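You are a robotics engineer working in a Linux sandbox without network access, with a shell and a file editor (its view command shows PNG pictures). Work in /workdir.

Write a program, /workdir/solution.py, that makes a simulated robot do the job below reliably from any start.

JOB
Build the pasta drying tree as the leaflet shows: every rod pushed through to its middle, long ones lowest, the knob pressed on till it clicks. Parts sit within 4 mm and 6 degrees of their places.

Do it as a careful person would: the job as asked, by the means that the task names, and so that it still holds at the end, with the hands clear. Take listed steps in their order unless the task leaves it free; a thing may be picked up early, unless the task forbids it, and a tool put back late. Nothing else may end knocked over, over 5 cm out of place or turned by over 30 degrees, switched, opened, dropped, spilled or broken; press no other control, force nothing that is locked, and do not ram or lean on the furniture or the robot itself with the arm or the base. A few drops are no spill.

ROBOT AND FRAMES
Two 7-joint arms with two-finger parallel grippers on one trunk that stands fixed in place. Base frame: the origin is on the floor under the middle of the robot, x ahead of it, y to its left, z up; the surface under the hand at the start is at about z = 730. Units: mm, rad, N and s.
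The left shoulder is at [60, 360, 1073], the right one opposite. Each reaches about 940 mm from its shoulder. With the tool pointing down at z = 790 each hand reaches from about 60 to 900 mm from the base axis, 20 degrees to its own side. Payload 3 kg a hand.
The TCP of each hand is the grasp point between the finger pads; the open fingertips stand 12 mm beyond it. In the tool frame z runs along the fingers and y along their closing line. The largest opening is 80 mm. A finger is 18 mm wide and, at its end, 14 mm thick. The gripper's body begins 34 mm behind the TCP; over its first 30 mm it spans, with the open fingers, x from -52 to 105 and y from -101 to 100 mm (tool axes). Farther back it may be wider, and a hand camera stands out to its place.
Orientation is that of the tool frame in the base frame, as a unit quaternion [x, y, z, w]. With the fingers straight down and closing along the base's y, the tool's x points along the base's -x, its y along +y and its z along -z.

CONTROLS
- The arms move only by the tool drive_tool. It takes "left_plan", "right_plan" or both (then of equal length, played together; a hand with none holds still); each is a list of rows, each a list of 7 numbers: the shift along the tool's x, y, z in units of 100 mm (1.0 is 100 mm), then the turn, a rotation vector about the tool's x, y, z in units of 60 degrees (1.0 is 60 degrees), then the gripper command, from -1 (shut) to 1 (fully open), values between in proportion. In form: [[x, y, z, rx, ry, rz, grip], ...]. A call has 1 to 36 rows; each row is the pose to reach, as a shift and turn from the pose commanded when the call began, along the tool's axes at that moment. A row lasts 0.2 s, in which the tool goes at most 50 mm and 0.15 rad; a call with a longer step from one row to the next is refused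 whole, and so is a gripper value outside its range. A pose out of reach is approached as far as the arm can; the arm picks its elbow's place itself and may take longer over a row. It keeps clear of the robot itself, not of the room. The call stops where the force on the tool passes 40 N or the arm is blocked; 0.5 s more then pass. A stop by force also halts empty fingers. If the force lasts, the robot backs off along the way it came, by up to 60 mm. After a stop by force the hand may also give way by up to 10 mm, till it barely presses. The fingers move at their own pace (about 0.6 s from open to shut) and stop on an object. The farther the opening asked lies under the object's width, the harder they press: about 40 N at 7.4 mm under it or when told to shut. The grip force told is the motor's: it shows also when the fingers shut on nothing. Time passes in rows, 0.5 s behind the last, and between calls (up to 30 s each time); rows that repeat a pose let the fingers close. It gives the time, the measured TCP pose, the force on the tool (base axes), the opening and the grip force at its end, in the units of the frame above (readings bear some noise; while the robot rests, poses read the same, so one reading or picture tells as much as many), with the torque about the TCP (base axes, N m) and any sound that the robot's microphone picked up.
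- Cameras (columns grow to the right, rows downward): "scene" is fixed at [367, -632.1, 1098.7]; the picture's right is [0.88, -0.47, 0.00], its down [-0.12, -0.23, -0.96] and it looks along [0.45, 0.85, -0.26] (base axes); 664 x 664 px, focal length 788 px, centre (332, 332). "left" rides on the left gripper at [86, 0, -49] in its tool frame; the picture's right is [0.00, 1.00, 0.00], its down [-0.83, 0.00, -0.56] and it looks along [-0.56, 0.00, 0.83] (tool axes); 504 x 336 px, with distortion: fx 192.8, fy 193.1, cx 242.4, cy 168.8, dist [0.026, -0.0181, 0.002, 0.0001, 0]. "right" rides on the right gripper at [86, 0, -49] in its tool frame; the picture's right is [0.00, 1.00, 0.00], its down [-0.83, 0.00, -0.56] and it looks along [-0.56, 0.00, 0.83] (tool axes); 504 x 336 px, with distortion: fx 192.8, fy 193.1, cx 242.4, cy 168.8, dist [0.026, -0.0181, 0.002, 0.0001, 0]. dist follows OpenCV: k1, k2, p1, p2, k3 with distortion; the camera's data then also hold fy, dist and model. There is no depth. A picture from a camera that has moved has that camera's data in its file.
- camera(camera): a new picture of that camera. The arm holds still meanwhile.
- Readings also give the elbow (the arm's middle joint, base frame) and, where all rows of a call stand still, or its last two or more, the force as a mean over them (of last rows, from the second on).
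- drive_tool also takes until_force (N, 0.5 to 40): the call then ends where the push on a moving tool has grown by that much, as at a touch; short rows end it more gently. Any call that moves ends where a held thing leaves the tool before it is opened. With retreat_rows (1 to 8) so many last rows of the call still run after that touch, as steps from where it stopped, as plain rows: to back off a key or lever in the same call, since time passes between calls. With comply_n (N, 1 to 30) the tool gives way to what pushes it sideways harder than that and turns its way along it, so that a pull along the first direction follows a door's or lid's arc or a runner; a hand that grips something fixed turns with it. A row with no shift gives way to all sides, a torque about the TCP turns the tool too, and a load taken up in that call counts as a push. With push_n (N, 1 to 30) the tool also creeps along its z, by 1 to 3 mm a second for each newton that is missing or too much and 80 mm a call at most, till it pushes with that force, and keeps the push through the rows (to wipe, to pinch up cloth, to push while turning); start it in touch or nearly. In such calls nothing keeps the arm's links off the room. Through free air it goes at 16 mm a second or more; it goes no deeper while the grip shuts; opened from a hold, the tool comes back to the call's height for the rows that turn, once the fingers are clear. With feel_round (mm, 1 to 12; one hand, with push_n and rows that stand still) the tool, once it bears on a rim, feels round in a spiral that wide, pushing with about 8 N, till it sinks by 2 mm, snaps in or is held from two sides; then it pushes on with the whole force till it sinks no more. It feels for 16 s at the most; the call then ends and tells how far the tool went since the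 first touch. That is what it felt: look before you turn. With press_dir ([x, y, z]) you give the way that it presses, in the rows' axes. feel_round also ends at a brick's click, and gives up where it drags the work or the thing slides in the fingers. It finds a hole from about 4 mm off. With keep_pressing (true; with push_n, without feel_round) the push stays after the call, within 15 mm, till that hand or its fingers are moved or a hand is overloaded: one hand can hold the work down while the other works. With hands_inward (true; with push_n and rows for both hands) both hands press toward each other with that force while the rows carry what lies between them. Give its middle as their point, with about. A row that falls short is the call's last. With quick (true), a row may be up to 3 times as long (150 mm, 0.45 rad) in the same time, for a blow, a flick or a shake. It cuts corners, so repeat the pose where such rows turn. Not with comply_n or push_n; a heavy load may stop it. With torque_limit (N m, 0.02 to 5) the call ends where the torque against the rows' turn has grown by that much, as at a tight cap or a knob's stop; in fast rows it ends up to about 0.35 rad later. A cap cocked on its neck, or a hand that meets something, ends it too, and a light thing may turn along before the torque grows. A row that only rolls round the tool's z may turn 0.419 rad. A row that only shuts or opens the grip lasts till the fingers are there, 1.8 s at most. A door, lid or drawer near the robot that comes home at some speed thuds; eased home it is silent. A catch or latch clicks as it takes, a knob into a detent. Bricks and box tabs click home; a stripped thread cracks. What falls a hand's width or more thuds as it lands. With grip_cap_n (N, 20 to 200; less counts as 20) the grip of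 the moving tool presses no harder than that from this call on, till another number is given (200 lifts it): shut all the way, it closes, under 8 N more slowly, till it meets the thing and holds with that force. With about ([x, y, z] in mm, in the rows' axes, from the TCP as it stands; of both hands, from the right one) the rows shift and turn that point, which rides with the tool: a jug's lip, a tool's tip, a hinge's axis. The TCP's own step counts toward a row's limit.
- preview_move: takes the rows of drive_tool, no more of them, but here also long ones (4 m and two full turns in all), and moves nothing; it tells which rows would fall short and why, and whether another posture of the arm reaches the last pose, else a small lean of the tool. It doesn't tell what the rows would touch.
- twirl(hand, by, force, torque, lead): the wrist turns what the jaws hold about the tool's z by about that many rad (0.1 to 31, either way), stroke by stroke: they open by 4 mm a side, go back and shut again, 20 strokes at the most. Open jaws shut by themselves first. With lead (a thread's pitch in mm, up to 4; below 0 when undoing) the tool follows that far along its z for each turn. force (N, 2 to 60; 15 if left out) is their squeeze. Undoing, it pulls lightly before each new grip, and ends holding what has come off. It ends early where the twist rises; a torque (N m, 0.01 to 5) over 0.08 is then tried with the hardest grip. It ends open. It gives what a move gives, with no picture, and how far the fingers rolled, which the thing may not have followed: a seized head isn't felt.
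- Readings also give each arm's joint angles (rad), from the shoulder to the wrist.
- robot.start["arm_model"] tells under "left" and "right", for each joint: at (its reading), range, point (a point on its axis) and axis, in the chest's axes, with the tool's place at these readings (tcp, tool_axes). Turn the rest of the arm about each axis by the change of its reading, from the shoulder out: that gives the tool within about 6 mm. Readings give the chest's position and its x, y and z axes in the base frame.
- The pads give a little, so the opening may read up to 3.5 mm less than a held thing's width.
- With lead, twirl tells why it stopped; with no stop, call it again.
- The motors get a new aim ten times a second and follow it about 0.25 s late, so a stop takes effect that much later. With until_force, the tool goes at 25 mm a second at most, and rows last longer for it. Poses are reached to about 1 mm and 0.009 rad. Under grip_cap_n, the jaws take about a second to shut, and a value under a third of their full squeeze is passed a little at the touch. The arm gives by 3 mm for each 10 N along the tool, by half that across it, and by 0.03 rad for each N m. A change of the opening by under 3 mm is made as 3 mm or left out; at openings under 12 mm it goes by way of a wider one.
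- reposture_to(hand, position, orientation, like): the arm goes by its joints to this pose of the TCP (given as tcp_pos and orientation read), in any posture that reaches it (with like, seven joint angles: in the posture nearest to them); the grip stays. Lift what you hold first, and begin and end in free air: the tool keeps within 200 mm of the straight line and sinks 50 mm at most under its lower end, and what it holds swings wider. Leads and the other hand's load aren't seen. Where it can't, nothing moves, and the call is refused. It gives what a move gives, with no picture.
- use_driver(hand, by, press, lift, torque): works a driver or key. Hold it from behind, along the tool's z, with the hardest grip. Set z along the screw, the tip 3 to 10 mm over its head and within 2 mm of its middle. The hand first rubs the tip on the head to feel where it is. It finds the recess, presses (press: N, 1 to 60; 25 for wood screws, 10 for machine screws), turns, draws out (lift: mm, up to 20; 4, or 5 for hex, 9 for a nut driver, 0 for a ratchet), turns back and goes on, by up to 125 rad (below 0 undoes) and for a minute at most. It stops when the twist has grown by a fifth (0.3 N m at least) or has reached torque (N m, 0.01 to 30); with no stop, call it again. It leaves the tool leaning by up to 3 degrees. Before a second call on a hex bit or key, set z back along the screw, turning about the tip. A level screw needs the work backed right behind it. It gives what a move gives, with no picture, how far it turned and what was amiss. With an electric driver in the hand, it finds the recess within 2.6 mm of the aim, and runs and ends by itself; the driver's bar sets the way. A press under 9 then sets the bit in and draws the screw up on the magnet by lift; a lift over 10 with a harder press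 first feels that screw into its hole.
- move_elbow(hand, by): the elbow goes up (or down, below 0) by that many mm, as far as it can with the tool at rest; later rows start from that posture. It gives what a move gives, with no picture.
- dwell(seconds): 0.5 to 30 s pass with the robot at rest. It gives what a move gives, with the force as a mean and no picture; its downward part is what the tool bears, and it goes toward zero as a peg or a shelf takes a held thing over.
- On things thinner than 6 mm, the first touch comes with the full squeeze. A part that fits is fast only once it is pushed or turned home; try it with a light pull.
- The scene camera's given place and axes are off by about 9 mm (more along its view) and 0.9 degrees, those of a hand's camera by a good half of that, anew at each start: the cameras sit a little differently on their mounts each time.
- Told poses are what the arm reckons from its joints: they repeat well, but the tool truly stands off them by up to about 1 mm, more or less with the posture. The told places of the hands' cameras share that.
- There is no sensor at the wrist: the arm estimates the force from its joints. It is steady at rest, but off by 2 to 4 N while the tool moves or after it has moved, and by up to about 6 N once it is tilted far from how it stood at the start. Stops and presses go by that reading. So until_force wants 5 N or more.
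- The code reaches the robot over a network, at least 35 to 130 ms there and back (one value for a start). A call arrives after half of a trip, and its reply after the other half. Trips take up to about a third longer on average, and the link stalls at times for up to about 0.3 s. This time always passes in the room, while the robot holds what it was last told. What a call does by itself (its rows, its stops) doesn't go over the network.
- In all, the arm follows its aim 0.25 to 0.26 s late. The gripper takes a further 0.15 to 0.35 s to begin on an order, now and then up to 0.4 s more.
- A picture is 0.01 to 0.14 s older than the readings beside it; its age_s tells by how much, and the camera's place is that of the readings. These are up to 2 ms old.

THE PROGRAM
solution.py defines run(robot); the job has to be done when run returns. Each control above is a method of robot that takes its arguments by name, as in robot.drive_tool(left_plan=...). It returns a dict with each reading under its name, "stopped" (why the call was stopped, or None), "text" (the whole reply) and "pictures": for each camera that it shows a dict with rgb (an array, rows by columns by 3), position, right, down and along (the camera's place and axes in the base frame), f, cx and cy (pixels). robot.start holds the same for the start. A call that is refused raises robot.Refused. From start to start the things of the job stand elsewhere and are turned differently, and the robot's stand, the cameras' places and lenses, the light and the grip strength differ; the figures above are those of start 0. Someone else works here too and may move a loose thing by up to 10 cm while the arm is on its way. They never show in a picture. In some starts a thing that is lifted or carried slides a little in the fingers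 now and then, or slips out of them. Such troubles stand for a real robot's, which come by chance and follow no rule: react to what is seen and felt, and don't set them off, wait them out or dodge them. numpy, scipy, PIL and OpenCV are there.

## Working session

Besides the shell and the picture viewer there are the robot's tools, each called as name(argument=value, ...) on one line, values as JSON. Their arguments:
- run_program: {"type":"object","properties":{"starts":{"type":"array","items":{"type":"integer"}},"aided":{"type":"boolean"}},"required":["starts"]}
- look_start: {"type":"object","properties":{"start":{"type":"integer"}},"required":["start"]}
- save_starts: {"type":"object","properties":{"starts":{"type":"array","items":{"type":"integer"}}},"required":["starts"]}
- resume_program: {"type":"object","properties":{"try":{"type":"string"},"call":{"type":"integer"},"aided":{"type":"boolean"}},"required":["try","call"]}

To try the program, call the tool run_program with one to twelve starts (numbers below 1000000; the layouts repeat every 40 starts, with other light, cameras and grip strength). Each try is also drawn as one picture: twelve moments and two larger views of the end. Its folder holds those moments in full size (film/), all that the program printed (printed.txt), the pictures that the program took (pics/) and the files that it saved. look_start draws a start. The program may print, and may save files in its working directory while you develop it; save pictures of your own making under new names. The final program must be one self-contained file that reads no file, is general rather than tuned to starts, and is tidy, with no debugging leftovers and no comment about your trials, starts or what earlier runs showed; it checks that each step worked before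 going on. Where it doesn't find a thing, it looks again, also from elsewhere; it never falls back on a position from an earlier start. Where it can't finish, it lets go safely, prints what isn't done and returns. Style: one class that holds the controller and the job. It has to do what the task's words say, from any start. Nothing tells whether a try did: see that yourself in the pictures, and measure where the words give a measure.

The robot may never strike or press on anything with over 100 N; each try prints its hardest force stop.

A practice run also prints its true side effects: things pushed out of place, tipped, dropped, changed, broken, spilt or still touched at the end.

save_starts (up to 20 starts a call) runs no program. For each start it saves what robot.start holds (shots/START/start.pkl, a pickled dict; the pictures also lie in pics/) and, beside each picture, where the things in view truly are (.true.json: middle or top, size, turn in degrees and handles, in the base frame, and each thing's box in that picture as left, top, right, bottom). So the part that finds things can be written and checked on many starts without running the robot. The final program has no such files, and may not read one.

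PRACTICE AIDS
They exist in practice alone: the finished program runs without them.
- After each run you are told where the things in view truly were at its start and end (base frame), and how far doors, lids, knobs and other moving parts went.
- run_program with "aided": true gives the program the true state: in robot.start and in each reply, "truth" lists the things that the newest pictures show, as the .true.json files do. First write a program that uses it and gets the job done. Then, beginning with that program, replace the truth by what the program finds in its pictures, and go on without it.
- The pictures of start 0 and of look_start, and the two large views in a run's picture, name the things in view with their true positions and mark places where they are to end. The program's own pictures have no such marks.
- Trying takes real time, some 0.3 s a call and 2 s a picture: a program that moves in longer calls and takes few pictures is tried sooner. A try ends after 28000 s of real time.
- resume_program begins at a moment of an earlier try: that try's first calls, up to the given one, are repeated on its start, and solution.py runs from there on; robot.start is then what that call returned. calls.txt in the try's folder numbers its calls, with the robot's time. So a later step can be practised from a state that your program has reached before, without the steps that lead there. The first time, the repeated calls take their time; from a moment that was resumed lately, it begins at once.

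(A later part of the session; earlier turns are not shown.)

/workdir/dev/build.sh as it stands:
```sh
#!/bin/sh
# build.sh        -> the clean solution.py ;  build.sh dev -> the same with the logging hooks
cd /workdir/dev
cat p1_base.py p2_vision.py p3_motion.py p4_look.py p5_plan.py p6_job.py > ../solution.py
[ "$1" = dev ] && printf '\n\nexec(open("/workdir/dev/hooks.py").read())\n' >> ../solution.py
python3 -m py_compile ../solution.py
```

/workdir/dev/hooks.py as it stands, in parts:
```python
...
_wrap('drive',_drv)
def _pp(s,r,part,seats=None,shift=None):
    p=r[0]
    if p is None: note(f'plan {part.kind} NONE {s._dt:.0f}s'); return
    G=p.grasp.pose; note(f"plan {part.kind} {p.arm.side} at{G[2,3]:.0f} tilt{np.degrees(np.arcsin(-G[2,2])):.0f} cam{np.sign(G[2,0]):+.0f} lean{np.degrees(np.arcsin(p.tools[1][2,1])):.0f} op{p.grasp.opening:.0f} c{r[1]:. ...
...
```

```bash
cd /workdir/dev; cat p3_motion.py p5_plan.py
```

```text
class PastaTree:
    """The controller of both arms and the job."""

    def __init__(self, robot):
        self.robot = robot
        self.random = np.random.default_rng(0)
        self.arms = {}
        for side in SIDES:
            model = robot.start["arm_model"][side]
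            ends = np.array(model["range"]) * JOINT_SIGN[side][:, None]
            self.arms[side] = SimpleNamespace(
                side=side, shoulder=np.add(model["point"][0], robot.start["chest position"]),
                low=ends.min(1) + 0.04, high=ends.max(1) - 0.04, opening=80.0, held=None, origin=None, cost=0.0)
        self.clicked = False
        self.knob_moves = 0
        self.shoved = np.zeros(2)
        self.take_readings(robot.start)
        for arm in self.arms.values():
            arm.aim = arm.tool
        self.cameras = {name: SimpleNamespace(pose=T, told=T, gain=1.0) for name, T in
                        (("left", MOUNT), ("right", MOUNT), ("scene", told_pose(robot.start["pictures"]["scene"])))}
        self.parts = []
        self.keep_out = []
        self.near_edge = 0.0
        self.fixtures = [block(np.eye(4), (700, 0, TABLE_Z - 200), (1500, 1500, 200))]

    # ------------------------------------------------------------ driving the arms

    def take_readings(self, reply):
        self.reply = reply
        self.clicked |= bool(re.search(r"heard:.*(snap|click)", reply["text"]))
        for side, arm in self.arms.items():
            arm.tool = pose(reply[side + "_tcp_pos"], Rotation.from_quat(reply[side + "_orientation"]).as_matrix())
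            arm.q = np.array(reply[side + "_joint angles"]) * JOINT_SIGN[side]
            arm.width = reply[side + "_gripper_width"]
            arm.force = np.array(reply[side + "_wrist_force"])

    def drive(self, arm, tools, **options):
        """Plays these tool poses as rows. Tells whether the arm got through them."""
        for first in range(0, len(tools), 36):
            rows = [[*(step_of(inv(arm.aim) @ tool) / np.repeat((100, 60 * DEG), 3)).tolist(), arm.opening / 40 - 1]
                    for tool in tools[first:first + 36]]
            try:
                self.take_readings(self.robot.drive_tool(**{arm.side + "_plan": rows}, **options))
            except self.robot.Refused:
                return False
            if self.reply["stopped"] or "out of reach" in self.reply["text"]:
                arm.aim = arm.tool
                return False
            arm.aim = tools[first:first + 36][-1]
        return True

    @staticmethod
    def straight(start, end, stride=30.0):
        distance, angle = apart(start, end)
        count = int(np.ceil(max(distance / stride, angle / (stride * 0.004), 1e-6)))
        return [between(start, end, (k + 1) / count) for k in range(count)]

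    def line(self, arm, tool, stride=30.0, **options):
        return self.drive(arm, self.straight(arm.aim, tool, stride), **options)

    def set_jaws(self, arm, opening, **options):
        arm.opening = float(np.clip(opening, 0, 80))
        self.drive(arm, [arm.aim] * 2, **options)

    # ------------------------------------------------------------ keeping clear

    def other(self, arm):
        return self.arms[SIDES[arm.side == "left"]]

    def obstacles(self, arm, without=()):
        """Everything that this arm has to keep clear of, as blocks; without names parts or the other arm."""
        blocks, other = self.fixtures + self.keep_out, self.other(arm)
        if not among(other, without):
            blocks = blocks + arm_blocks(other, other.q)
        for part in self.parts:
            if part is not arm.held and not among(part, without):
                blocks = blocks + part_blocks(part.kind, self.place_of(part))
        return blocks

    def place_of(self, part):
        """A part's pose in the base frame; that of a held part is kept in the tool's frame."""
        return part.pose if part.hand is None else part.hand.aim @ part.pose

    @staticmethod
    def hand_shape(arm):
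        shape = hand_balls(max(arm.opening, arm.width))
        return shape if arm.held is None else np.r_[shape, moved_balls(arm.held.pose, part_balls(arm.held.kind))]

    @staticmethod
    def room(arm, q, shape, blocks):
        """The clearance of the whole arm at these postures; the links get an extra allowance."""
        links = link_poses(arm.shoulder, q)
        return np.minimum(clearance(moved_balls(links[..., 7, :, :], shape), blocks),
                          clearance(arm_balls(links), blocks) - 5)

    def good_postures(self, arm, tool, blocks, near=None):
        """Clear postures for a tool pose with their costs, the best first."""
        q = postures(arm, tool)
        gap = clearance(arm_balls(link_poses(arm.shoulder, q)), blocks)
        cost = strain(arm, q) + (np.maximum(45 - gap, 0) / 30) ** 2
        if near is not None:
            cost = cost + 0.04 * ((q - near) ** 2).sum(1)
        order = [k for k in np.argsort(cost) if gap[k] > 12]
        return q[order], cost[order]

    def posture_for(self, arm, tools, blocks, near=None):
        """The best posture at the first of these poses from which the arm can follow the others."""
        candidates, costs = self.good_postures(arm, tools[0], blocks, near)
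        steps = [T for a, b in zip(tools, tools[1:]) for T in self.straight(a, b, 40)]
        best, tried = (None, np.inf), []
        for q, cost in zip(candidates, costs):
            if cost >= best[1] or len(tried) == 4:
                break
            if any(abs(q - other).max() < 0.4 for other in tried):
                continue
            tried.append(q)
            path = follow(arm, q, [tools[0]] + steps)
            if path is not None:
                gap = clearance(arm_balls(link_poses(arm.shoulder, path)), blocks).min()
                cost += strain(arm, path).max() - strain(arm, q) + tightness(gap - 8, 20)
                best = min(best, (q, cost), key=lambda pair: pair[1])
        return best

    def route(self, arm, goal):
        """Clear joint waypoints from here to the goal, or None; a load stays low and over the board if it can."""
        shape, blocks = self.hand_shape(arm), self.obstacles(arm)
        ends = np.array([arm.q, goal])
        end_tools = link_poses(arm.shoulder, ends)[:, 7]
        end_room = self.room(arm, ends, shape, blocks)
        nodes = list(ends)
        for q, tool in zip(ends, end_tools):
            for shift in (60 * Z, 140 * Z, 240 * Z, 120 * Z - 90 * X, -90 * tool[:3, 2], 80 * Z - 120 * tool[:3, 2]):
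                path = follow(arm, q, self.straight(tool, shifted(tool, shift), 60))
                nodes += [] if path is None else [path[-1]]
        pairs = np.array(nodes)[self.random.integers(len(nodes), size=(2, 200))]
        mixed = pairs[0] + (pairs[1] - pairs[0]) * self.random.random((200, 1))
        mixed += self.random.normal(size=mixed.shape) * self.random.uniform(0.05, 0.45, (200, 1))
        direct = np.linspace(arm.q, goal, 160)
        aside = np.linalg.pinv(jacobian(link_poses(arm.shoulder, direct)))[..., :3] @ self.random.normal(0, 0.22, (160, 3, 1))
        nodes = np.r_[nodes, np.clip(np.r_[mixed, direct + aside[..., 0]], arm.low + 0.1, arm.high - 0.1)]
        load = np.r_[0 * Z if arm.held is None else middle_of(arm.held.kind, arm.held.pose), 1]
        end_loads = end_tools[:, :3] @ load

        def is_clear(q, margin, over_table):
            tools = link_poses(arm.shoulder, q)[:, 7]
            away = np.linalg.norm(tools[:, None, :3, 3] - end_tools[:, :3, 3], axis=-1)
            clear = self.room(arm, q, shape, blocks) > np.minimum(margin, (end_room - 1.5 + 0.15 * away).min(1))
            if over_table:
                x, _, z = (tools[:, :3] @ load).T
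                clear &= (x > min(end_loads[:, 0].min() - 25, self.near_edge)) & (z < end_loads[:, 2].max() + 130)
            return clear

        for margin, care in [(25, 0), (15, 0)] if arm.held is None else [(25, 1), (22, 0.1), (15, 0)]:
            usable = nodes[is_clear(nodes, margin, care) | (np.arange(len(nodes)) < 2)]
            loads = link_poses(arm.shoulder, usable)[:, 7, :3] @ load
            risk = (np.maximum(loads[:, 2] - BOARD_Z, 80) / 150) ** 2 + (np.maximum(self.near_edge + 60 - loads[:, 0], 0) / 60) ** 2
            length = np.linalg.norm((usable[:, None] - usable) * (2, 2, 1.5, 1.5, 1, 1, 0.6), axis=-1) + 0.2
            length += care * cdist(loads, loads) * (risk[:, None] + risk) / 400

            @functools.cache
            def is_open(a, b):
                count = int(np.linalg.norm(usable[a] - usable[b]) / 0.03) + 3
                leg = np.linspace(usable[a], usable[b], count)
                return is_clear(leg[::5], margin, care).all() and is_clear(leg, margin, care).all()

            path = open_path(length, is_open, 80)
            if path is None and (short_legs := open_path(length ** 3, is_open, 200)):
                along = np.isin(np.arange(len(usable)), short_legs)
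                path = open_path(length * np.outer(along, along), is_open, 200) or short_legs
            if path:
                return usable[path[1:]]
        return None

    def travel(self, arm, goal, make_way=True):
        """Takes the arm through free air to a posture."""
        waypoints = self.route(arm, goal)
        if waypoints is None and make_way and self.other(arm).held is None:
            self.park(self.other(arm), make_way=False)
            waypoints = self.route(arm, goal)
        if waypoints is None:
            raise Setback(f"there is no clear way for the {arm.side} arm")
        self.pass_through(arm, waypoints)

    def pass_through(self, arm, waypoints):
        for start, end in zip([arm.q, *waypoints], waypoints):
            count = int(abs((end - start) * (1, 1, 1, 1, 0.8, 1, 0.5)).max() / 0.9) + 1
            for q in np.linspace(start, end, count + 1)[1:]:
                tool = link_poses(arm.shoulder, q)[7]
                try:
                    self.take_readings(self.robot.reposture_to(
                        hand=arm.side, position=tool[:3, 3].tolist(), like=(q * JOINT_SIGN[arm.side]).tolist(),
                        orientation=Rotation.from_matrix(tool[:3, :3]).as_quat().tolist()))
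                    arm.aim = arm.tool if self.reply["stopped"] else tool
                except self.robot.Refused:
                    count = int(abs(q - arm.q).max() / 0.04) + 1
                    self.drive(arm, list(link_poses(arm.shoulder, np.linspace(arm.q, q, count + 1)[1:])[:, 7]))
                if apart(arm.aim, tool)[0] > 5 or self.reply["stopped"]:
                    raise Setback(f"the {arm.side} arm stopped on its way: {self.reply['stopped']}")

    def park(self, arm, make_way=True):
        """Takes a hand up and aside; with a load it stays over the table."""
        side = np.sign(arm.shoulder[1])
        place = frame((430, 500 * side, 1110) if arm.held is None else (self.near_edge + 60, 300 * side, 1120), -Z, -X)
        if apart(arm.aim, place)[0] > 10:
            q, _ = self.posture_for(arm, [place], self.obstacles(arm, [self.other(arm)]), arm.q)
            if q is None:
                raise Setback(f"the {arm.side} arm can't get out of the way")
            self.travel(arm, q, make_way)

    def sweep(self, arm, q, tools):
        """The postures along straight lines from q through these poses, or None if the arm can't follow."""
        ends = [link_poses(arm.shoulder, q)[7], *tools]
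        return follow(arm, q, [T for a, b in zip(ends, ends[1:]) for T in self.straight(a, b, 40)])

    def approach(self, arm, plan):
        """Travels to where a plan begins, after the other arm has left the room that the plan needs."""
        other = self.other(arm)
        if self.room(arm, self.sweep(arm, plan.q, plan.tools), self.hand_shape(arm), arm_blocks(other, other.q)).min() < 20:
            self.park(other)
        self.travel(arm, plan.q)

    def withdraw(self, arm):
        """Draws an open hand back from whatever is near, along its fingers if that way is clear."""
        shape, blocks, back = self.hand_shape(arm), self.obstacles(arm), -arm.aim[:3, 2]

        def merit(tool):
            path = follow(arm, arm.q, np.linspace(arm.aim, tool, 9)[1:])
            return -np.inf if path is None else np.minimum(self.room(arm, path, shape, blocks), 2).sum()

        self.line(arm, max((shifted(arm.aim, HOVER * unit(way)) for way in (back, back + Z, Z, Z - X, -X)), key=merit), 15)

    def viewpoint(self, arm, sights, wishes, slopes, distance, reserved, unlike):
        """The posture in which a hand's camera looks from as near to one of the wished directions as it can.

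        sights pairs points with the blocks that must not hide them; the camera aims at the first.
        The hand keeps out of the reserved blocks and prefers to stand unlike the given tool poses.
        """
        shape, blocks, target = self.hand_shape(arm), [*self.obstacles(arm), *reserved], sights[0][0]
        options = []
        for bearing, slope, far in itertools.product(np.arange(0, 360, 15) * DEG, np.multiply(slopes, DEG), (1, 1.25, 1.6)):
            along = np.array((np.cos(slope) * np.cos(bearing), np.cos(slope) * np.sin(bearing), -np.sin(slope)))
            cost = (min(angle_between(along, wish) for wish in wishes) / 0.45) ** 2 + 2 * (far - 1)
            options.append((cost, frame(target - along * distance * far, along, np.cross(Z, along))))
        best = (None, np.inf)
        for cost, camera in sorted(options, key=lambda option: option[0]):
            if cost > min(best[1], 16):
                break
            lines = [(np.linspace(camera[:3, 3], point, 25)[:-4], screens) for point, screens in sights]
            if any(clearance(np.c_[line, np.full(len(line), 8.0)], screens) < 0 for line, screens in lines):
                continue
            for roll in np.arange(8) * 45 * DEG:
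                tool = camera @ turn(Z, roll) @ turn(X, -5 * DEG) @ inv(self.cameras[arm.side].pose)
                total = cost + sum(4 * np.exp(-(apart(tool, other)[1] / 0.9) ** 2) for other in unlike)
                if total < best[1] and clearance(moved_balls(tool, shape), blocks) > 28:
                    q, extra = self.good_postures(arm, tool, blocks, arm.q)
                    if len(q) and total + extra[0] < best[1]:
                        best = (q[0], total + extra[0])
        return best[0]

    def take_viewpoint(self, arm, sights, wishes, slopes, distance, reserved=(), unlike=()):
        """Takes the best viewpoint to which there is a clear way. Tells whether there was one."""
        for _ in range(4):
            q = self.viewpoint(arm, sights, wishes, slopes, distance, reserved, unlike)
            if q is None:
                break
            if (waypoints := self.route(arm, q)) is not None:
                self.pass_through(arm, waypoints)
                return True
            unlike = [*unlike, link_poses(arm.shoulder, q)[7]]
        return False

    # ------------------------------------------------------------ planning

    def find(self, kind):
        return next(part for part in self.parts if part.kind == kind)

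    def seats_for(self, step, part):
        """The poses in which a step's part may end, each with the pose from which it goes in; a long way costs more."""
        ends = self.find(step.base).pose @ step.place @ symmetries(step.kind)
        starts = ends @ pose((step.depth + STAND_OFF) * Z)
        ways = np.linalg.norm((starts - self.place_of(part))[:, :3, 3], axis=1)
        return [SimpleNamespace(pose=end, start=start, cost=(way - ways.min()) / 130) for end, start, way in zip(ends, starts, ways)]

    def resting_seats(self, part):
        """Poses just above free places on the board where a part can be laid down."""
        board, foot = self.find("board").pose, self.find("foot").pose
        things = [shape for other in self.parts if other is not part for shape in part_blocks(other.kind, self.place_of(other))][1:]
        if part.kind == "knob":
            things.append(block(foot, (0, 0, 0), (0, 0, 200), ROD_LENGTH["green"] / 2))
        middle, height = middle_of(part.kind, np.eye(4)), {"post": POST_HALF, "knob": 15}.get(part.kind, ROD_RADIUS)
        seats = []
        for x, y, way in itertools.product(range(-110, 60, 40), range(-330, 331, 30), ring(8)):
            T = board @ frame((x, y, height + 12), way, Z) @ pose(-middle)
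            shape = moved_balls(T, part_balls(part.kind))
            if (abs(apply(inv(board), shape[:, :3])[:, :2]) < np.subtract(BOARD_HALF, 5)).all():
                cost = tightness(clearance(shape, things), 50) + x / 100 + 1.1 + self.random.random()
                cost += (part.kind == "knob") * 1.5 * (1 + way[0])
                seats += [SimpleNamespace(pose=T @ turn(Z, roll * DEG), start=shifted(T @ turn(Z, roll * DEG), LIFT * Z), cost=cost)
                          for roll in range(0, 360, 90 if part.kind == "post" else 360)]
        return sorted(seats, key=lambda seat: seat.cost)[:48]

    def plan_placing(self, arm, grip, opening, seats, blocks):
        """The seat that suits this grip best, with the tool's poses and first posture, and its cost."""
        starts, ends = (np.array([getattr(seat, end) for seat in seats]) @ grip for end in ("start", "pose"))
        aways = ends @ pose(-HOVER * Z)
        sweep = np.r_[np.linspace(starts, ends, 5), np.linspace(ends, aways, 4)[1:]]
        gaps = clearance(moved_balls(sweep, hand_balls(opening)), blocks).min(0)
        crossing = np.maximum((ends - starts)[:, 1, 3] * np.sign(arm.shoulder[1]), 0)
        costs = tightness(gaps - 3, 20) + crossing / 60

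        def search(seat, tools):
            bound = max(least_strain(arm, tool) for tool in tools[:2])
            yield bound
            q, cost = self.posture_for(arm, tools, blocks)
            yield max(cost - bound, 0)
            return SimpleNamespace(seat=seat, tools=tools, q=q)

        return cheapest((seat.cost + cost, search(seat, tools)) for seat, cost, *tools in zip(seats, costs, starts, ends, aways))

    def plan_picking(self, part, seats=None, shift=None, limit=np.inf):
        """The arm and grasp by which a part is best lifted and brought to one of the seats, or else shifted.

        Under the tree a part is drawn back along the fingers instead of straight up.
        """
        blocks = self.obstacles(self.arms["left"], (part, self.arms["right"]))
        own = part_blocks(part.kind, part.pose)
        grasps = grasps_of(part.kind)
        upright = part.pose if part.kind == "post" else frame(part.pose[:3, 3], part.pose[:3, 2], Z + 0.01 * X)

        @functools.cache
        def placing_cost(side, k):
            grip = inv(squared(inv(grasps[k].pose))) if part.kind == "post" else grasps[k].pose
            return self.plan_placing(self.arms[side], grip, grasps[k].opening, seats, blocks)[1] if seats else 0

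        def search(arm, k, T):
            tool = T @ grasps[k].pose
            bound = least_strain(arm, tool)
            yield bound
            hover = tool @ pose(-HOVER * Z)
            ends = [shifted(tool, LIFT * Z), shifted(hover, 5 * Z)] if seats else [shifted(tool, shift)]
            gaps = clearance(moved_balls(np.linspace(tool, [hover, *ends], 5), hand_balls(grasps[k].opening)), blocks).min(0)
            costs = tightness(np.minimum(gaps[1:], gaps[0]), 10) + 2 * np.arange(len(ends))
            tools = [hover, tool, ends[costs.argmin()]]
            yield costs.min()
            yield tightness(clearance(moved_balls(tool, PALM), own) - 3, 12)
            yield placing_cost(arm.side, k)
            q, cost = self.posture_for(arm, tools, blocks)
            yield max(cost - bound, 0)
            return SimpleNamespace(arm=arm, part=part, turned=T, grasp=grasps[k], tools=tools, q=q)

        searches = []
        for T in upright @ symmetries(part.kind):
            for k, option in enumerate(grasps):
                closing, pointing = T[2, :3] @ option.pose[:3, 1:3]
                if abs(closing) < 0.72 and pointing < 0.1:
                    searches += [(arm.cost + option.cost + 5 * closing ** 2, search(arm, k, T)) for arm in self.arms.values()]
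        return cheapest(searches, limit)
```

```bash
cd /workdir/dev; cat p4_look.py
```

```text
    # ------------------------------------------------------------ looking

    def views_of(self, pictures):
        stands = {"scene": SimpleNamespace(pose=np.eye(4), told=np.eye(4))}
        for side, arm in self.arms.items():
            tool = told_pose(pictures[side]) @ inv(MOUNT) if side in pictures else arm.tool
            stands[side] = SimpleNamespace(pose=tool, told=tool)
        views = []
        for name, picture in pictures.items():
            screens = []
            for side, arm in self.arms.items():
                screens += finger_blocks(stands[side].pose, arm.width)
                if side != name:
                    palm, _, *rest = arm_blocks(arm, arm.q)
                    screens += [palm] + [(T, half, 0.75 * radius) for T, half, radius in rest]
            views.append(make_view(picture, [stands[name], self.cameras[name]], stands, screens))
        return views

    def look(self, *names):
        return self.views_of({name: self.robot.camera(camera=name)["pictures"][name] for name in names})

    def overview(self, middle, scatter):
        """Pictures of the whole board from high up, taken from places that are scattered by so much."""
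        self.keep_out = [block(pose((middle[0], middle[1], TABLE_Z)), (150, 0, 132), (330, 520, 132))]
        views = []
        try:
            for arm in self.arms.values():
                side, been = np.sign(arm.shoulder[1]), [arm.aim]
                for place, wish in (((20, 120), (0.2, 0.4)), ((60, 150), (0, 0)), ((20, 170), (0.25, -0.6))):
                    target = np.r_[middle[:2] + np.multiply(place, (1, side)) + self.random.uniform(-scatter, scatter, 2), BOARD_Z + 15]
                    sights = [(target, arm_blocks(self.other(arm), self.other(arm).q))]
                    if self.take_viewpoint(arm, sights, [(wish[0], wish[1] * side, -1)], range(35, 86, 10), 340, unlike=been):
                        been.append(arm.aim)
                        views += self.look(arm.side)
        finally:
            self.keep_out = []
        return views + self.look("scene")

    def calibrate(self, views, parts, reaches):
        """Finds where the cameras really sit, together with the places of these resting parts."""
        free = [(part, FLAT if part.kind in ("foot", "board") else FREE) for part in parts]
        free += [(camera, MOUNTED) for camera in self.cameras.values()]
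        if reaches[0] < 5:
            free += [(view.chain[0], STAND) for view in views if view.chain[0] is not view.stands["scene"]]
        fit(views, parts, free, self.parts or parts, reaches)

    def aim_scene_camera(self, views, parts):
        """The scene camera may be far off what is told: fits it to these parts from several aims and keeps the best."""
        scene, results = self.cameras["scene"], []
        views = [view for view in views if view.chain[-1] is scene][-1:]
        aims = itertools.product(np.linspace(-0.044, 0.044, 5), repeat=2)
        for scene.pose in [scene.pose, *(scene.told @ nudge((0, 0, 0, *aim, 0)) for aim in aims)]:
            fit(views, parts, [(scene, MOUNTED)], parts, (10, 6, 4, 3, 2))
            results.append((sum(support(views, part, parts)[0] for part in parts), scene.pose))
        scene.pose = best_of(results)

    def find_ground(self, views):
        """The board, the foot and the leaflet as the views show them; the first time the cameras are set by them."""
        board, foot = find_board(views), find_foot(views)
        if board is None or foot is None:
            return []
        if self.parts:
            standing = [part for part in self.parts if part.kind in KIT]
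            fit(views, [board, foot], [(board, FLAT), (foot, FLAT)], [foot, *standing], (10, 8, 6, 4, 3, 2, 1.5))
            foot.pose = nearest([foot.pose @ turn(Z, k * np.pi / 2) for k in range(4)], self.find("foot").pose)
        else:
            close = [view for view in views if view.chain[-1] is not self.cameras["scene"]]
            self.calibrate(close, [foot, board], (16, 12, 10, 8, 6, 4, 3, 2))
            self.aim_scene_camera(views, [foot, board])
            neutral = apply(foot.pose, np.r_[ring(20) * 35, ring(20) * 55, ring(40) * 125 - FOOT_HEIGHT * Z])
            for camera in self.cameras.values():
                balance_white([view for view in views if view.chain[-1] is camera], neutral)
            self.calibrate(views, [foot, board], (2, 1.5))
        leaflet = find_leaflet(views) or next((part for part in self.parts if part.kind == "leaflet"), None)
        return [board, foot] + ([leaflet] if leaflet else [])

    def turn_socket(self, views):
        """The foot looks the same from all sides; its socket, or the post in it, tells which way it lies."""
        foot, results = self.find("foot"), []
        for foot.pose in (foot.pose, foot.pose @ turn(Z, np.pi / 2)):
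            results.append((support(views, foot, self.parts)[0] + (self.part_in(STEPS[0])[0] is not None), foot.pose))
        foot.pose = best_of(results)

    def survey(self, attempt):
        """Looks the table over and finds every part anew; while one is missing, it looks again from elsewhere."""
        first = not self.parts
        if first:
            views = self.views_of(self.robot.start["pictures"])
            rough = find_foot(views) or find_board(views)
            middle = rough.pose[:3, 3] if rough else np.array((750.0, 0, 0))
        else:
            views, middle = [], self.find("board").pose[:3, 3]
            for arm in sorted(self.arms.values(), key=lambda arm: arm.held is not None):
                self.park(arm)
        for scatter in (min(20 * attempt, 60), 100, 180):
            views = views[-7:] + self.overview(middle, scatter)
            found = self.find_ground(views)
            if not found:
                continue
            self.near_edge = found[0].pose[0, 3] - BOARD_HALF[0]
            known, seated = [part for part in self.parts if part.kind in KIT], self.seated()
            for part in seated:
                part.pose = found[1].pose @ inv(self.find("foot").pose) @ part.pose
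            kept = [part for part in known if part.hand
                    or refit(views, part, SEATED if among(part, seated) else FREE, found + known) > FOUND[part.kind]]
            for kind, count in KIT.items():
                for part in kept:
                    if part.kind == kind and not any(other.kind == kind and same_place(part, other) for other in found):
                        found.append(part)
                missing = count - sum(part.kind == kind for part in found)
                if missing:
                    found += find_parts(views, kind, found)[:missing]
            self.parts = found
            self.turn_socket(views)
            if first:
                sharp = [part for part in found if part.kind not in ("leaflet", "knob")]
                self.aim_scene_camera(views, sharp)
                self.calibrate(views, sharp, (2, 1.5))
            if sum(part.kind in KIT for part in found) == len(STEPS):
                return
        if not self.parts:
            raise Setback("the board and the foot are not to be seen")

    def watch(self, step, arm, anew=False):
        """Sets the free hand's camera to see from the side how the held part meets its place; anew, from elsewhere."""
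        other, base = self.other(arm), self.find(step.base)
        now, place = self.place_of(arm.held), base.pose @ step.place
        way = place[:3, 3] - now[:3, 3]
        target = place[:3, 3] - (POST_HALF + 10) * unit(way) * (step.kind in ROD_LENGTH) + 10 * Z * (step.kind not in ROD_LENGTH)
        across = unit(np.cross(Z, way) if step.kind in ROD_LENGTH else arm.aim[:3, 1] * (1, 1, 0))
        across *= np.sign(across @ (target - other.shoulder))
        end = shifted(arm.aim, way)
        path = self.sweep(arm, arm.q, [end, end @ pose(-HOVER * Z)])
        reserved = part_blocks(step.kind, shifted(now, way)) + [shape for q in ([] if path is None else path) for shape in arm_blocks(arm, q)]
        leaflet = [shape for part in self.parts if part.kind == "leaflet" for shape in part_blocks(part.kind, part.pose)]
        palm, _, *links = arm_blocks(arm, arm.q)
        sights = [(target, [palm, *links, *leaflet])]
        if step.kind in ROD_LENGTH and path is not None:
            outward = np.sign(place[:3, 2] @ (place - arm.aim)[:3, 3]) * place[:3, 2]
            sights.append((place[:3, 3] + 50 * outward, arm_blocks(arm, self.sweep(arm, arm.q, [end])[-1])))
        slopes = (0, 8, 16) if step.kind == "knob" else range(22, 73, 10)
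        wishes = [across]
        if anew:
            last = unit((target - apply(other.aim, MOUNT[:3, 3])) * (1, 1, 0))
            wishes = [apply(turn(Z, side * (0.7 if step.kind in ROD_LENGTH else 1.4)), last) for side in (1, -1)]
        wishes = wishes - np.tan(slopes[0] * DEG) * Z
        if not any(self.take_viewpoint(other, sights[:count], wishes, slopes, distance, reserved)
                   for count, distance in ((2, 160), (1, 160), (1, 290))) and not anew:
            raise Setback(f"the {other.side} camera can't get a view")

    def settle(self, views, axis, shifts):
        """Finds the foot and the post roughly after a push along the axis, which may have leaned or shifted them."""
        bases = foot, post = self.find("foot"), self.find("post")
        scenery = [part for part in self.parts if part.hand or among(part, bases)]
        stood, origin, results = (foot.pose, post.pose), pose(post.pose[:3, 3]), []
        for shift, lean in itertools.product(shifts, (0, -1, 1, -2, 2)):
            leaning = origin @ turn(np.cross(Z, axis), lean * DEG) @ inv(origin) @ stood[1]
            foot.pose, post.pose = shifted(stood[0], shift * axis), shifted(leaning, shift * axis)
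            score = sum(support(views, base, scenery, 2)[0] for base in bases)
            results.append((score + 0.03 * (lean == 0), (foot.pose, post.pose)))
        foot.pose, post.pose = best_of(results)

    def measure(self, step, part, search=False, earlier=()):
        """Looks with all cameras at a part and at what takes it. Gives the part's pose in the base frame."""
        views = [*self.look(*CAMERAS), *earlier]
        foot, base, before = self.find("foot"), self.find(step.base), part.pose
        bases = [foot] if base is foot else [foot, base]
        riders = [(rod, inv(base.pose) @ rod.pose) for rod in self.seated() if rod.kind in ROD_LENGTH and rod is not part]
        free = [(node, STANDING[node.kind]) for node in bases]
        free += [(stand, STAND) for view in [views[0], *earlier] for stand in view.stands.values()]
        for thorough, shifts, enough in ((search, [0], FOUND["post"]), (True, range(-48, 49, 4), STILL_THERE)):
            base.pose = pose(base.pose[:3, 3], nearest(foot.pose @ symmetries("post"), base.pose)[:3, :3])
            if step.kind in ROD_LENGTH:
                self.settle(views, (base.pose @ step.place)[:3, 2], shifts)
            if thorough:
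                part.pose = before
                refit(views, part, FREE, self.parts)
            fit(views, [part, *bases], [loosened(part), *free], self.parts)
            for rod, place in riders:
                rod.pose = base.pose @ place
            if support(views, part, self.parts)[0] > SEEN[part.kind] and support(views, base, self.parts)[0] > enough:
                return end_of(chain_of(part, views[0]))
        raise Setback(f"the {step.base} or the part for it is not where it should be")
```

```bash
cd /workdir/dev; sed -i 's/def _pp(s,r,part,seats=None,shift=None):/def _pp(s,r,part,seats=None,shift=None,limit=None):/' hooks.py; cat extra.py | wc -c; ./build.sh dev; tail -3 ../solution.py; cat lg.sh; ls ../runs | tail -5; df -h /workdir | tail -1
```

```text
0


exec(open("/workdir/dev/hooks.py").read())
#!/bin/sh
# lg.sh run_start : the notable lines of a log
grep -E "SETBACK|refit.*s=0.[01]|drive|pressed|LAY|plan (post|knob)|NONE|REFUSED" /workdir/runs/$1/log.txt | cut -c1-${2:-150} | uniq -f1 | head -${3:-30}
044_start290
044_start291
044_start294
044_start295
044_start297
/dev/vda        252G   26G   56G  32% /
```

run_program(starts=[283,294,297,291,295,301,302,306,309,313], aided=true)

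```text
start 283: the program ran to its end; ended at 546 s after 495 calls; force stops 0; side effects: none; picture: runs/045_start283/film.png
truly, at the start (base frame, mm): marble foot middle [729.0, 59.0, 757.0], turned -84.0 degrees; drying tree post middle [826.0, 179.0, 865.0], turned -99.0 degrees; long drying rod middle [760.0, -215.0, 759.0], turned 6.0 degrees; long drying rod middle [746.0, -95.0, 759.0], turned 6.0 degrees; medium drying rod middle [768.0, -294.0, 759.0], turned 6.0 degrees; medium drying rod middle [755.0, -175.0, 759.0], turned 6.0 degrees; short drying rod middle [751.0, -135.0, 759.0], turned 6.0 degrees; short drying rod middle [764.0, -254.0, 759.0], turned 6.0 degrees; top knob middle [621.0, 65.0, 757.0], turned -25.0 degrees; black work board middle [730.0, 49.0, 746.0], turned -84.0 degrees
truly, at the end (base frame, mm): marble foot middle [729.0, 59.0, 757.0], turned -84.0 degrees; drying tree post middle [729.0, 59.0, 871.0], turned -84.0 degrees; long drying rod middle [728.0, 59.0, 873.0], turned 6.0 degrees; long drying rod middle [728.0, 59.0, 851.0], turned 97.0 degrees; medium drying rod middle [729.0, 58.0, 895.0], turned 96.0 degrees; medium drying rod middle [729.0, 58.0, 917.0], turned 6.0 degrees; short drying rod middle [728.0, 58.0, 961.0], turned 6.0 degrees; short drying rod middle [729.0, 59.0, 939.0], turned 96.0 degrees; top knob middle [729.0, 59.0, 1003.0], turned 88.0 degrees
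The drying tree is built.

start 294: the program ran to its end; ended at 635 s after 535 calls; force stops 0; side effects: none; picture: runs/045_start294/film.png
truly, at the start (base frame, mm): marble foot middle [785.0, 130.0, 757.0], turned -85.0 degrees; drying tree post middle [891.0, 196.0, 758.0], turned 174.0 degrees; long drying rod middle [808.0, -144.0, 759.0], turned 5.0 degrees; long drying rod middle [798.0, -24.0, 759.0], turned 5.0 degrees; medium drying rod middle [815.0, -223.0, 759.0], turned 5.0 degrees; medium drying rod middle [805.0, -104.0, 759.0], turned 5.0 degrees; short drying rod middle [802.0, -64.0, 759.0], turned 5.0 degrees; short drying rod middle [812.0, -183.0, 759.0], turned 5.0 degrees; top knob middle [680.0, 133.0, 757.0], turned -41.0 degrees; black work board middle [786.0, 121.0, 746.0], turned -85.0 degrees
truly, at the end (base frame, mm): marble foot middle [785.0, 130.0, 757.0], turned -85.0 degrees; drying tree post middle [786.0, 130.0, 871.0], turned 95.0 degrees; long drying rod middle [785.0, 131.0, 873.0], turned 5.0 degrees; long drying rod middle [786.0, 130.0, 851.0], turned 95.0 degrees; medium drying rod middle [786.0, 130.0, 895.0], turned 95.0 degrees; medium drying rod middle [785.0, 130.0, 917.0], turned 5.0 degrees; short drying rod middle [786.0, 131.0, 961.0], turned 5.0 degrees; short drying rod middle [785.0, 130.0, 939.0], turned 95.0 degrees; top knob middle [786.0, 130.0, 1003.0], turned 109.0 degrees
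Setback: the left arm stopped on its way: stopped (left hand): the held thing left the tool; the commanded pose is now the measured one; looking again.
The drying tree is built.

start 297: the program ran to its end; ended at 540 s after 509 calls; force stops 0; side effects: none; picture: runs/045_start297/film.png
truly, at the start (base frame, mm): marble foot middle [724.0, 63.0, 757.0], turned -91.0 degrees; drying tree post middle [810.0, 178.0, 758.0], turned -178.0 degrees; long drying rod middle [720.0, -212.0, 759.0], turned -1.0 degrees; long drying rod middle [722.0, -92.0, 759.0], turned -1.0 degrees; medium drying rod middle [718.0, -292.0, 759.0], turned -1.0 degrees; medium drying rod middle [720.0, -172.0, 759.0], turned -1.0 degrees; short drying rod middle [721.0, -132.0, 759.0], turned -1.0 degrees; short drying rod middle [719.0, -252.0, 759.0], turned -1.0 degrees; top knob middle [702.0, 232.0, 757.0], turned -35.0 degrees; black work board middle [724.0, 53.0, 746.0], turned -91.0 degrees
truly, at the end (base frame, mm): marble foot middle [724.0, 63.0, 757.0], turned -91.0 degrees; drying tree post middle [724.0, 64.0, 871.0], turned 89.0 degrees; long drying rod middle [724.0, 63.0, 873.0], turned -1.0 degrees; long drying rod middle [724.0, 63.0, 851.0], turned 89.0 degrees; medium drying rod middle [724.0, 63.0, 895.0], turned 89.0 degrees; medium drying rod middle [724.0, 63.0, 917.0], turned -1.0 degrees; short drying rod middle [725.0, 63.0, 961.0], turned -1.0 degrees; short drying rod middle [724.0, 64.0, 939.0], turned 89.0 degrees; top knob middle [724.0, 64.0, 1003.0], turned 60.0 degrees
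The drying tree is built.

start 291: the program ran to its end; ended at 576 s after 521 calls; force stops 0; side effects: none; picture: runs/045_start291/film.png
truly, at the start (base frame, mm): marble foot middle [743.0, 145.0, 757.0], turned -90.0 degrees; drying tree post middle [870.0, 210.0, 758.0], turned -7.0 degrees; long drying rod middle [742.0, -130.0, 759.0], turned 0.0 degrees; long drying rod middle [742.0, -10.0, 759.0], turned 0.0 degrees; medium drying rod middle [742.0, -210.0, 759.0], turned 0.0 degrees; medium drying rod middle [742.0, -90.0, 759.0], turned 0.0 degrees; short drying rod middle [742.0, -50.0, 759.0], turned 0.0 degrees; short drying rod middle [742.0, -170.0, 759.0], turned 0.0 degrees; top knob middle [730.0, 469.0, 757.0], turned 99.0 degrees; black work board middle [743.0, 135.0, 746.0], turned -90.0 degrees
truly, at the end (base frame, mm): marble foot middle [743.0, 145.0, 757.0], turned -90.0 degrees; drying tree post middle [743.0, 145.0, 871.0], turned 90.0 degrees; long drying rod middle [742.0, 145.0, 873.0], turned 0.0 degrees; long drying rod middle [742.0, 145.0, 851.0], turned 90.0 degrees; medium drying rod middle [742.0, 146.0, 895.0], turned 90.0 degrees; medium drying rod middle [743.0, 145.0, 917.0], turned 0.0 degrees; short drying rod middle [742.0, 145.0, 961.0], turned 0.0 degrees; short drying rod middle [742.0, 146.0, 939.0], turned 90.0 degrees; top knob middle [743.0, 145.0, 1003.0], turned 103.0 degrees
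Setback: the right arm stopped on its way: stopped (right hand): the held thing left the tool; the commanded pose is now the measured one; looking again.
The drying tree is built.

start 295: the program ran to its end; ended at 508 s after 478 calls; force stops 0; side effects: none; picture: runs/045_start295/film.png
truly, at the start (base frame, mm): marble foot middle [792.0, 103.0, 757.0], turned -92.0 degrees; drying tree post middle [903.0, 353.0, 758.0], turned -12.0 degrees; long drying rod middle [781.0, -172.0, 759.0], turned -2.0 degrees; long drying rod middle [786.0, -52.0, 759.0], turned -2.0 degrees; medium drying rod middle [778.0, -252.0, 759.0], turned -2.0 degrees; medium drying rod middle [783.0, -132.0, 759.0], turned -2.0 degrees; short drying rod middle [784.0, -92.0, 759.0], turned -2.0 degrees; short drying rod middle [780.0, -212.0, 759.0], turned -2.0 degrees; top knob middle [756.0, 459.0, 757.0], turned -113.0 degrees
truly, at the end (base frame, mm): marble foot middle [792.0, 103.0, 757.0], turned -92.0 degrees; drying tree post middle [792.0, 102.0, 871.0], turned 88.0 degrees; long drying rod middle [791.0, 102.0, 851.0], turned 88.0 degrees; long drying rod middle [792.0, 102.0, 873.0], turned -2.0 degrees; medium drying rod middle [791.0, 102.0, 895.0], turned 88.0 degrees; medium drying rod middle [792.0, 102.0, 917.0], turned -2.0 degrees; short drying rod middle [792.0, 102.0, 939.0], turned 88.0 degrees; short drying rod middle [792.0, 103.0, 961.0], turned -2.0 degrees; top knob middle [792.0, 102.0, 1003.0], turned 72.0 degrees
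The drying tree is built.

start 301: the program ran to its end; ended at 481 s after 477 calls; force stops 0; side effects: none; picture: runs/045_start301/film.png
truly, at the start (base frame, mm): marble foot middle [740.0, 79.0, 757.0], turned -93.0 degrees; drying tree post middle [851.0, 276.0, 758.0], turned 33.0 degrees; long drying rod middle [727.0, -196.0, 759.0], turned -3.0 degrees; long drying rod middle [733.0, -76.0, 759.0], turned -3.0 degrees; medium drying rod middle [724.0, -276.0, 759.0], turned -3.0 degrees; medium drying rod middle [729.0, -156.0, 759.0], turned -3.0 degrees; short drying rod middle [731.0, -116.0, 759.0], turned -3.0 degrees; short drying rod middle [726.0, -236.0, 759.0], turned -3.0 degrees; top knob middle [631.0, 216.0, 757.0], turned 47.0 degrees; black work board middle [739.0, 69.0, 746.0], turned -93.0 degrees
truly, at the end (base frame, mm): marble foot middle [740.0, 79.0, 757.0], turned -93.0 degrees; drying tree post middle [740.0, 79.0, 871.0], turned 88.0 degrees; long drying rod middle [739.0, 78.0, 873.0], turned -2.0 degrees; long drying rod middle [739.0, 78.0, 851.0], turned 87.0 degrees; medium drying rod middle [739.0, 79.0, 895.0], turned 88.0 degrees; medium drying rod middle [739.0, 79.0, 917.0], turned -2.0 degrees; short drying rod middle [739.0, 79.0, 961.0], turned -3.0 degrees; short drying rod middle [739.0, 79.0, 939.0], turned 88.0 degrees; top knob middle [740.0, 79.0, 1003.0], turned 130.0 degrees
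The drying tree is built.

start 302: the program ran to its end; ended at 491 s after 471 calls; force stops 0; side effects: none; picture: runs/045_start302/film.png
truly, at the start (base frame, mm): marble foot middle [733.0, 86.0, 757.0], turned -91.0 degrees; drying tree post middle [780.0, 441.0, 758.0], turned 81.0 degrees; long drying rod middle [730.0, -189.0, 759.0], turned -1.0 degrees; long drying rod middle [732.0, -69.0, 759.0], turned -1.0 degrees; medium drying rod middle [729.0, -269.0, 759.0], turned -1.0 degrees; medium drying rod middle [731.0, -149.0, 759.0], turned -1.0 degrees; short drying rod middle [731.0, -109.0, 759.0], turned -1.0 degrees; short drying rod middle [730.0, -229.0, 759.0], turned -1.0 degrees; top knob middle [616.0, 150.0, 757.0], turned 83.0 degrees; black work board middle [733.0, 76.0, 746.0], turned -91.0 degrees
truly, at the end (base frame, mm): marble foot middle [733.0, 86.0, 757.0], turned -91.0 degrees; drying tree post middle [734.0, 86.0, 871.0], turned 89.0 degrees; long drying rod middle [733.0, 86.0, 873.0], turned -1.0 degrees; long drying rod middle [734.0, 85.0, 851.0], turned 89.0 degrees; medium drying rod middle [733.0, 86.0, 895.0], turned 89.0 degrees; medium drying rod middle [733.0, 85.0, 917.0], turned -1.0 degrees; short drying rod middle [734.0, 86.0, 961.0], turned -1.0 degrees; short drying rod middle [733.0, 86.0, 939.0], turned 89.0 degrees; top knob middle [734.0, 86.0, 1003.0], turned 103.0 degrees
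The drying tree is built.

start 306: the program ran to its end; ended at 475 s after 469 calls; force stops 0; side effects: none; picture: runs/045_start306/film.png
truly, at the start (base frame, mm): marble foot middle [756.0, 80.0, 757.0], turned -90.0 degrees; drying tree post middle [832.0, 319.0, 758.0], turned -149.0 degrees; long drying rod middle [755.0, -195.0, 759.0], turned 0.0 degrees; long drying rod middle [756.0, -75.0, 759.0], turned 0.0 degrees; medium drying rod middle [755.0, -275.0, 759.0], turned 0.0 degrees; medium drying rod middle [756.0, -155.0, 759.0], turned 0.0 degrees; short drying rod middle [756.0, -115.0, 759.0], turned 0.0 degrees; short drying rod middle [755.0, -235.0, 759.0], turned 0.0 degrees; top knob middle [708.0, 299.0, 757.0], turned 161.0 degrees; black work board middle [756.0, 70.0, 746.0], turned -90.0 degrees
truly, at the end (base frame, mm): marble foot middle [756.0, 80.0, 757.0], turned -90.0 degrees; drying tree post middle [757.0, 81.0, 871.0], turned 90.0 degrees; long drying rod middle [757.0, 80.0, 873.0], turned 0.0 degrees; long drying rod middle [756.0, 81.0, 851.0], turned 90.0 degrees; medium drying rod middle [757.0, 81.0, 895.0], turned 90.0 degrees; medium drying rod middle [756.0, 81.0, 917.0], turned 0.0 degrees; short drying rod middle [756.0, 80.0, 961.0], turned 0.0 degrees; short drying rod middle [756.0, 80.0, 939.0], turned 90.0 degrees; top knob middle [757.0, 81.0, 1003.0], turned 99.0 degrees
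The drying tree is built.

start 309: the program ran to its end; ended at 514 s after 499 calls; force stops 0; side effects: none; picture: runs/045_start309/film.png
truly, at the start (base frame, mm): marble foot middle [776.0, 14.0, 757.0], turned -92.0 degrees; drying tree post middle [815.0, 357.0, 758.0], turned -31.0 degrees; long drying rod middle [766.0, -261.0, 759.0], turned -2.0 degrees; long drying rod middle [770.0, -141.0, 759.0], turned -2.0 degrees; medium drying rod middle [763.0, -341.0, 759.0], turned -2.0 degrees; medium drying rod middle [768.0, -221.0, 759.0], turned -2.0 degrees; short drying rod middle [769.0, -181.0, 759.0], turned -2.0 degrees; short drying rod middle [765.0, -301.0, 759.0], turned -2.0 degrees; top knob middle [665.0, 116.0, 757.0], turned 34.0 degrees; black work board middle [776.0, 4.0, 746.0], turned -92.0 degrees
truly, at the end (base frame, mm): marble foot middle [776.0, 15.0, 757.0], turned -92.0 degrees; drying tree post middle [776.0, 15.0, 871.0], turned 88.0 degrees; long drying rod middle [775.0, 14.0, 873.0], turned -2.0 degrees; long drying rod middle [776.0, 15.0, 851.0], turned 88.0 degrees; medium drying rod middle [776.0, 14.0, 917.0], turned -2.0 degrees; medium drying rod middle [776.0, 14.0, 895.0], turned 88.0 degrees; short drying rod middle [775.0, 15.0, 939.0], turned 88.0 degrees; short drying rod middle [777.0, 14.0, 961.0], turned -2.0 degrees; top knob middle [776.0, 15.0, 1003.0], turned 130.0 degrees
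The drying tree is built.

start 313: the program ran to its end; ended at 531 s after 498 calls; force stops 0; side effects: none; picture: runs/045_start313/film.png
truly, at the start (base frame, mm): marble foot middle [729.0, 104.0, 757.0], turned -86.0 degrees; drying tree post middle [834.0, 223.0, 758.0], turned -158.0 degrees; long drying rod middle [749.0, -170.0, 759.0], turned 4.0 degrees; long drying rod middle [740.0, -50.0, 759.0], turned 4.0 degrees; medium drying rod middle [755.0, -250.0, 759.0], turned 4.0 degrees; medium drying rod middle [746.0, -130.0, 759.0], turned 4.0 degrees; short drying rod middle [743.0, -90.0, 759.0], turned 4.0 degrees; short drying rod middle [752.0, -210.0, 759.0], turned 4.0 degrees; top knob middle [630.0, 267.0, 757.0], turned 6.0 degrees; black work board middle [730.0, 94.0, 746.0], turned -86.0 degrees
truly, at the end (base frame, mm): marble foot middle [729.0, 104.0, 757.0], turned -86.0 degrees; drying tree post middle [729.0, 105.0, 871.0], turned 94.0 degrees; long drying rod middle [729.0, 104.0, 873.0], turned 4.0 degrees; long drying rod middle [728.0, 104.0, 851.0], turned 94.0 degrees; medium drying rod middle [729.0, 105.0, 895.0], turned 94.0 degrees; medium drying rod middle [729.0, 104.0, 917.0], turned 4.0 degrees; short drying rod middle [730.0, 104.0, 961.0], turned 4.0 degrees; short drying rod middle [729.0, 104.0, 939.0], turned 94.0 degrees; top knob middle [729.0, 105.0, 1003.0], turned -151.0 degrees
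The drying tree is built.
```

```bash
cd /workdir/dev; for s in 283 294 297 291 295 301 302 306 309 313; do echo == $s; ./lg.sh 045_start$s 190 16; done
```

```text
== 283
  31.2 plan knob NONE 3s
  31.2 plan knob left at20 tilt-0 cam-1 lean5 op59 c8.1 6s at [621.3  64.5 764.6]
  76.6 LAY DOWN
  84.5  drive left False stopped in row 7 (left hand): the force on the tool changed by as much as was asked; the c [] F [1.4 1.4 1. ] left 3.8 w 40.6 []
  87.7 plan knob left at27 tilt10 cam+1 lean0 op49 c2.5 0s at [594.6 244.1 761.8]
  87.7 plan post left at158 tilt30 cam+1 lean-0 op50 c3.3 2s at [820.  180.3 925.3]
 128.6  drive left False stopped in row 2 (left hand): it sank and bears again, or is held from two sides; the comm [] F [ 0.8 -1.1  0.9] left 15.4 w 31.8 []
 433.6 plan knob left at27 tilt10 cam+1 lean0 op49 c2.5 1s at [594.6 244.1 761.8]
 479.7  drive left True None ['heard: snap'] F [ 2.2 -1.6 16. ] left 6.3 w 29.6 []
== 294
  30.9 plan knob NONE 3s
  30.9 plan knob left at26 tilt-0 cam+1 lean-2 op53 c7.6 4s at [684.  128.4 760.6]
  75.8 LAY DOWN
  86.0  drive left False stopped in row 7 (left hand): the force on the tool changed by as much as was asked; the c [] F [-0.5  0.1 -0.9] left 3.5 w 30.4 []
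  89.2 plan knob left at27 tilt10 cam+1 lean0 op49 c3.2 1s at [652.  323.9 763.7]
  89.2 plan post left at130 tilt-0 cam+1 lean18 op41 c8.6 2s at [892.2 226.7 773.1]
 114.7 SETBACK the left arm stopped on its way: stopped (left hand): the held thing left the tool; the commanded pose is now the measured one ['do', 'enter', 'approach', 'travel', 'pass_thro
 163.4  refit#20 post  s=0.10 n=975 moved [-0.3  1.1  1.9] [0.6 0.4 1.7]
 163.4 plan knob left at27 tilt10 cam+1 lean0 op49 c3.1 1s at [651.7 322.1 760.6]
 163.4 plan post left at106 tilt-0 cam+1 lean4 op50 c2.1 0s at [845.7 229.9 784.8]
 223.9  drive left False stopped in row 2 (left hand): it sank and bears again, or is held from two sides; the comm [] F [-5.   3.4 -6.2] left 16.3 w 32.0 []
 527.2 plan knob left at27 tilt10 cam+1 lean0 op49 c3.1 1s at [651.7 322.1 760.6]
 569.9  drive left True None ['heard: snap'] F [-4.6  1.2 17.3] left 9.3 w 29.2 []
== 297
  33.6 plan knob NONE 2s
  33.6 plan knob left at26 tilt-0 cam+1 lean-2 op53 c8.4 5s at [707.7 229.3 760.8]
  77.3 LAY DOWN
  88.4  drive left False stopped in row 7 (left hand): the force on the tool changed by as much as was asked; the c [] F [ 1.1  0.6 -0.4] left 2.8 w 30.1 []
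  91.7 plan knob left at27 tilt10 cam+1 lean0 op49 c1.8 0s at [621.7 260.5 762. ]
  91.7 plan post left at106 tilt-0 cam+1 lean1 op50 c2.3 1s at [810.8 185.5 765.3]
 431.9 plan knob left at27 tilt10 cam+1 lean0 op49 c1.8 0s at [621.7 260.5 762. ]
 478.9  drive left True None ['heard: snap'] F [ 2.4  0.3 20.7] left 8.4 w 29.4 []
== 291
  29.9 plan knob left at27 tilt10 cam+1 lean-1 op49 c3.3 1s at [728.4 475.5 763.8]
  29.9 plan post left at106 tilt-0 cam+1 lean-14 op41 c6.8 2s at [868.  203.3 770.5]
 128.1  refit#19 green held s=0.18 n=213 moved [17.5  0.2 36.7] [ -0.2 -39.9  -0.1]
 130.4 SETBACK the right arm stopped on its way: stopped (right hand): the held thing left the tool; the commanded pose is now the measured one ['do', 'enter', 'approach', 'travel', 'pass_th
 176.2  refit#26 green  s=0.13 n=667 moved [-1.3 -4.2  0.7] [-3.4  0.2 -0. ]
 176.2 plan knob left at27 tilt10 cam+1 lean-1 op49 c3.8 1s at [733.2 476.  762.6]
 511.4  drive left True None ['heard: snap'] F [ 1.   1.6 17.5] left 8.2 w 29.2 []
== 295
  31.9 plan knob left at27 tilt10 cam+1 lean1 op49 c2.6 1s at [753.8 453.7 761.5]
  31.9 plan post left at110 tilt15 cam+1 lean-14 op40 c8.1 2s at [900.  342.5 774.1]
 105.6  drive left False stopped in row 2 (left hand): it sank and bears again, or is held from two sides; the comm [] F [0.2 1.7 0. ] left 16.0 w 31.9 []
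 407.2 plan knob left at27 tilt10 cam+1 lean1 op49 c2.6 1s at [753.8 453.7 761.5]
 446.3  drive left True None ['heard: snap'] F [-1.2  1.9 13.4] left 7.2 w 29.3 []
== 301
  25.7 plan knob left at26 tilt-0 cam+1 lean-0 op49 c3.3 1s at [633.6 221.7 761.2]
  25.7 plan post left at128 tilt-15 cam+1 lean-0 op50 c6.3 2s at [867.3 252.2 764.9]
 379.2 plan knob left at26 tilt-0 cam+1 lean-0 op49 c3.2 1s at [633.6 221.7 761.2]
 423.3  drive left True None ['heard: snap'] F [ 4.3  1.1 11.6] left 6.7 w 29.5 []
== 302
  26.4 plan knob left at27 tilt20 cam+1 lean-1 op49 c4.0 1s at [618.1 157.1 760.6]
  26.4 plan post left at106 tilt-0 cam+1 lean-0 op50 c2.1 1s at [787.9 440.8 765.2]
 384.8 plan knob left at29 tilt40 cam-1 lean1 op49 c4.8 1s at [618.2 158.2 759.8]
 434.3  drive left True None ['heard: snap'] F [-2.   0.4 20.7] left 9.3 w 29.4 []
== 306
  25.6 plan knob left at27 tilt10 cam+1 lean-0 op49 c2.8 1s at [701.8 299.7 761. ]
  25.6 plan post left at132 tilt15 cam+1 lean0 op50 c1.9 1s at [815.4 346.9 765. ]
 365.4 plan knob left at27 tilt10 cam+1 lean-0 op49 c2.8 1s at [701.8 299.7 761. ]
 412.1  drive left True None ['heard: snap'] F [-2.   0.8 18.8] left 8.0 w 29.4 []
== 309
  32.6 plan knob left at26 tilt-0 cam+1 lean-0 op49 c3.5 1s at [669.6 119.  760.9]
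  32.6 plan post left at132 tilt15 cam+1 lean-1 op50 c1.8 1s at [798.4 328.8 764.9]
 342.8  drive right False stopped in row 4 (right hand): the force on the tool changed by as much as was asked; the  [] F [-1.7 -3.3 -0.2] left 15.5 w 8.7 []
 401.1 plan knob left at26 tilt-0 cam+1 lean-0 op49 c3.5 1s at [669.6 119.  760.9]
 451.9  drive left True None ['heard: snap'] F [ 2.9  0.8 16.1] left 8.7 w 29.3 []
== 313
  27.1 plan knob left at26 tilt-0 cam+1 lean-0 op49 c3.1 1s at [635.2 267.  761.2]
  27.1 plan post left at132 tilt15 cam+1 lean1 op50 c1.9 1s at [822.  254.2 765.1]
 371.6 plan knob left at26 tilt-0 cam+1 lean-0 op49 c3.1 1s at [635.2 267.  761.2]
 450.7  drive left False stopped in row 3 (left hand): the force on the tool changed by as much as was asked; the c [] F [ 0.8 -4.  -1.4] left 8.3 w 29.4 []
 467.0  drive left True None ['heard: snap'] F [ 2.2 -3.  14.7] left 8.0 w 29.4 []
```

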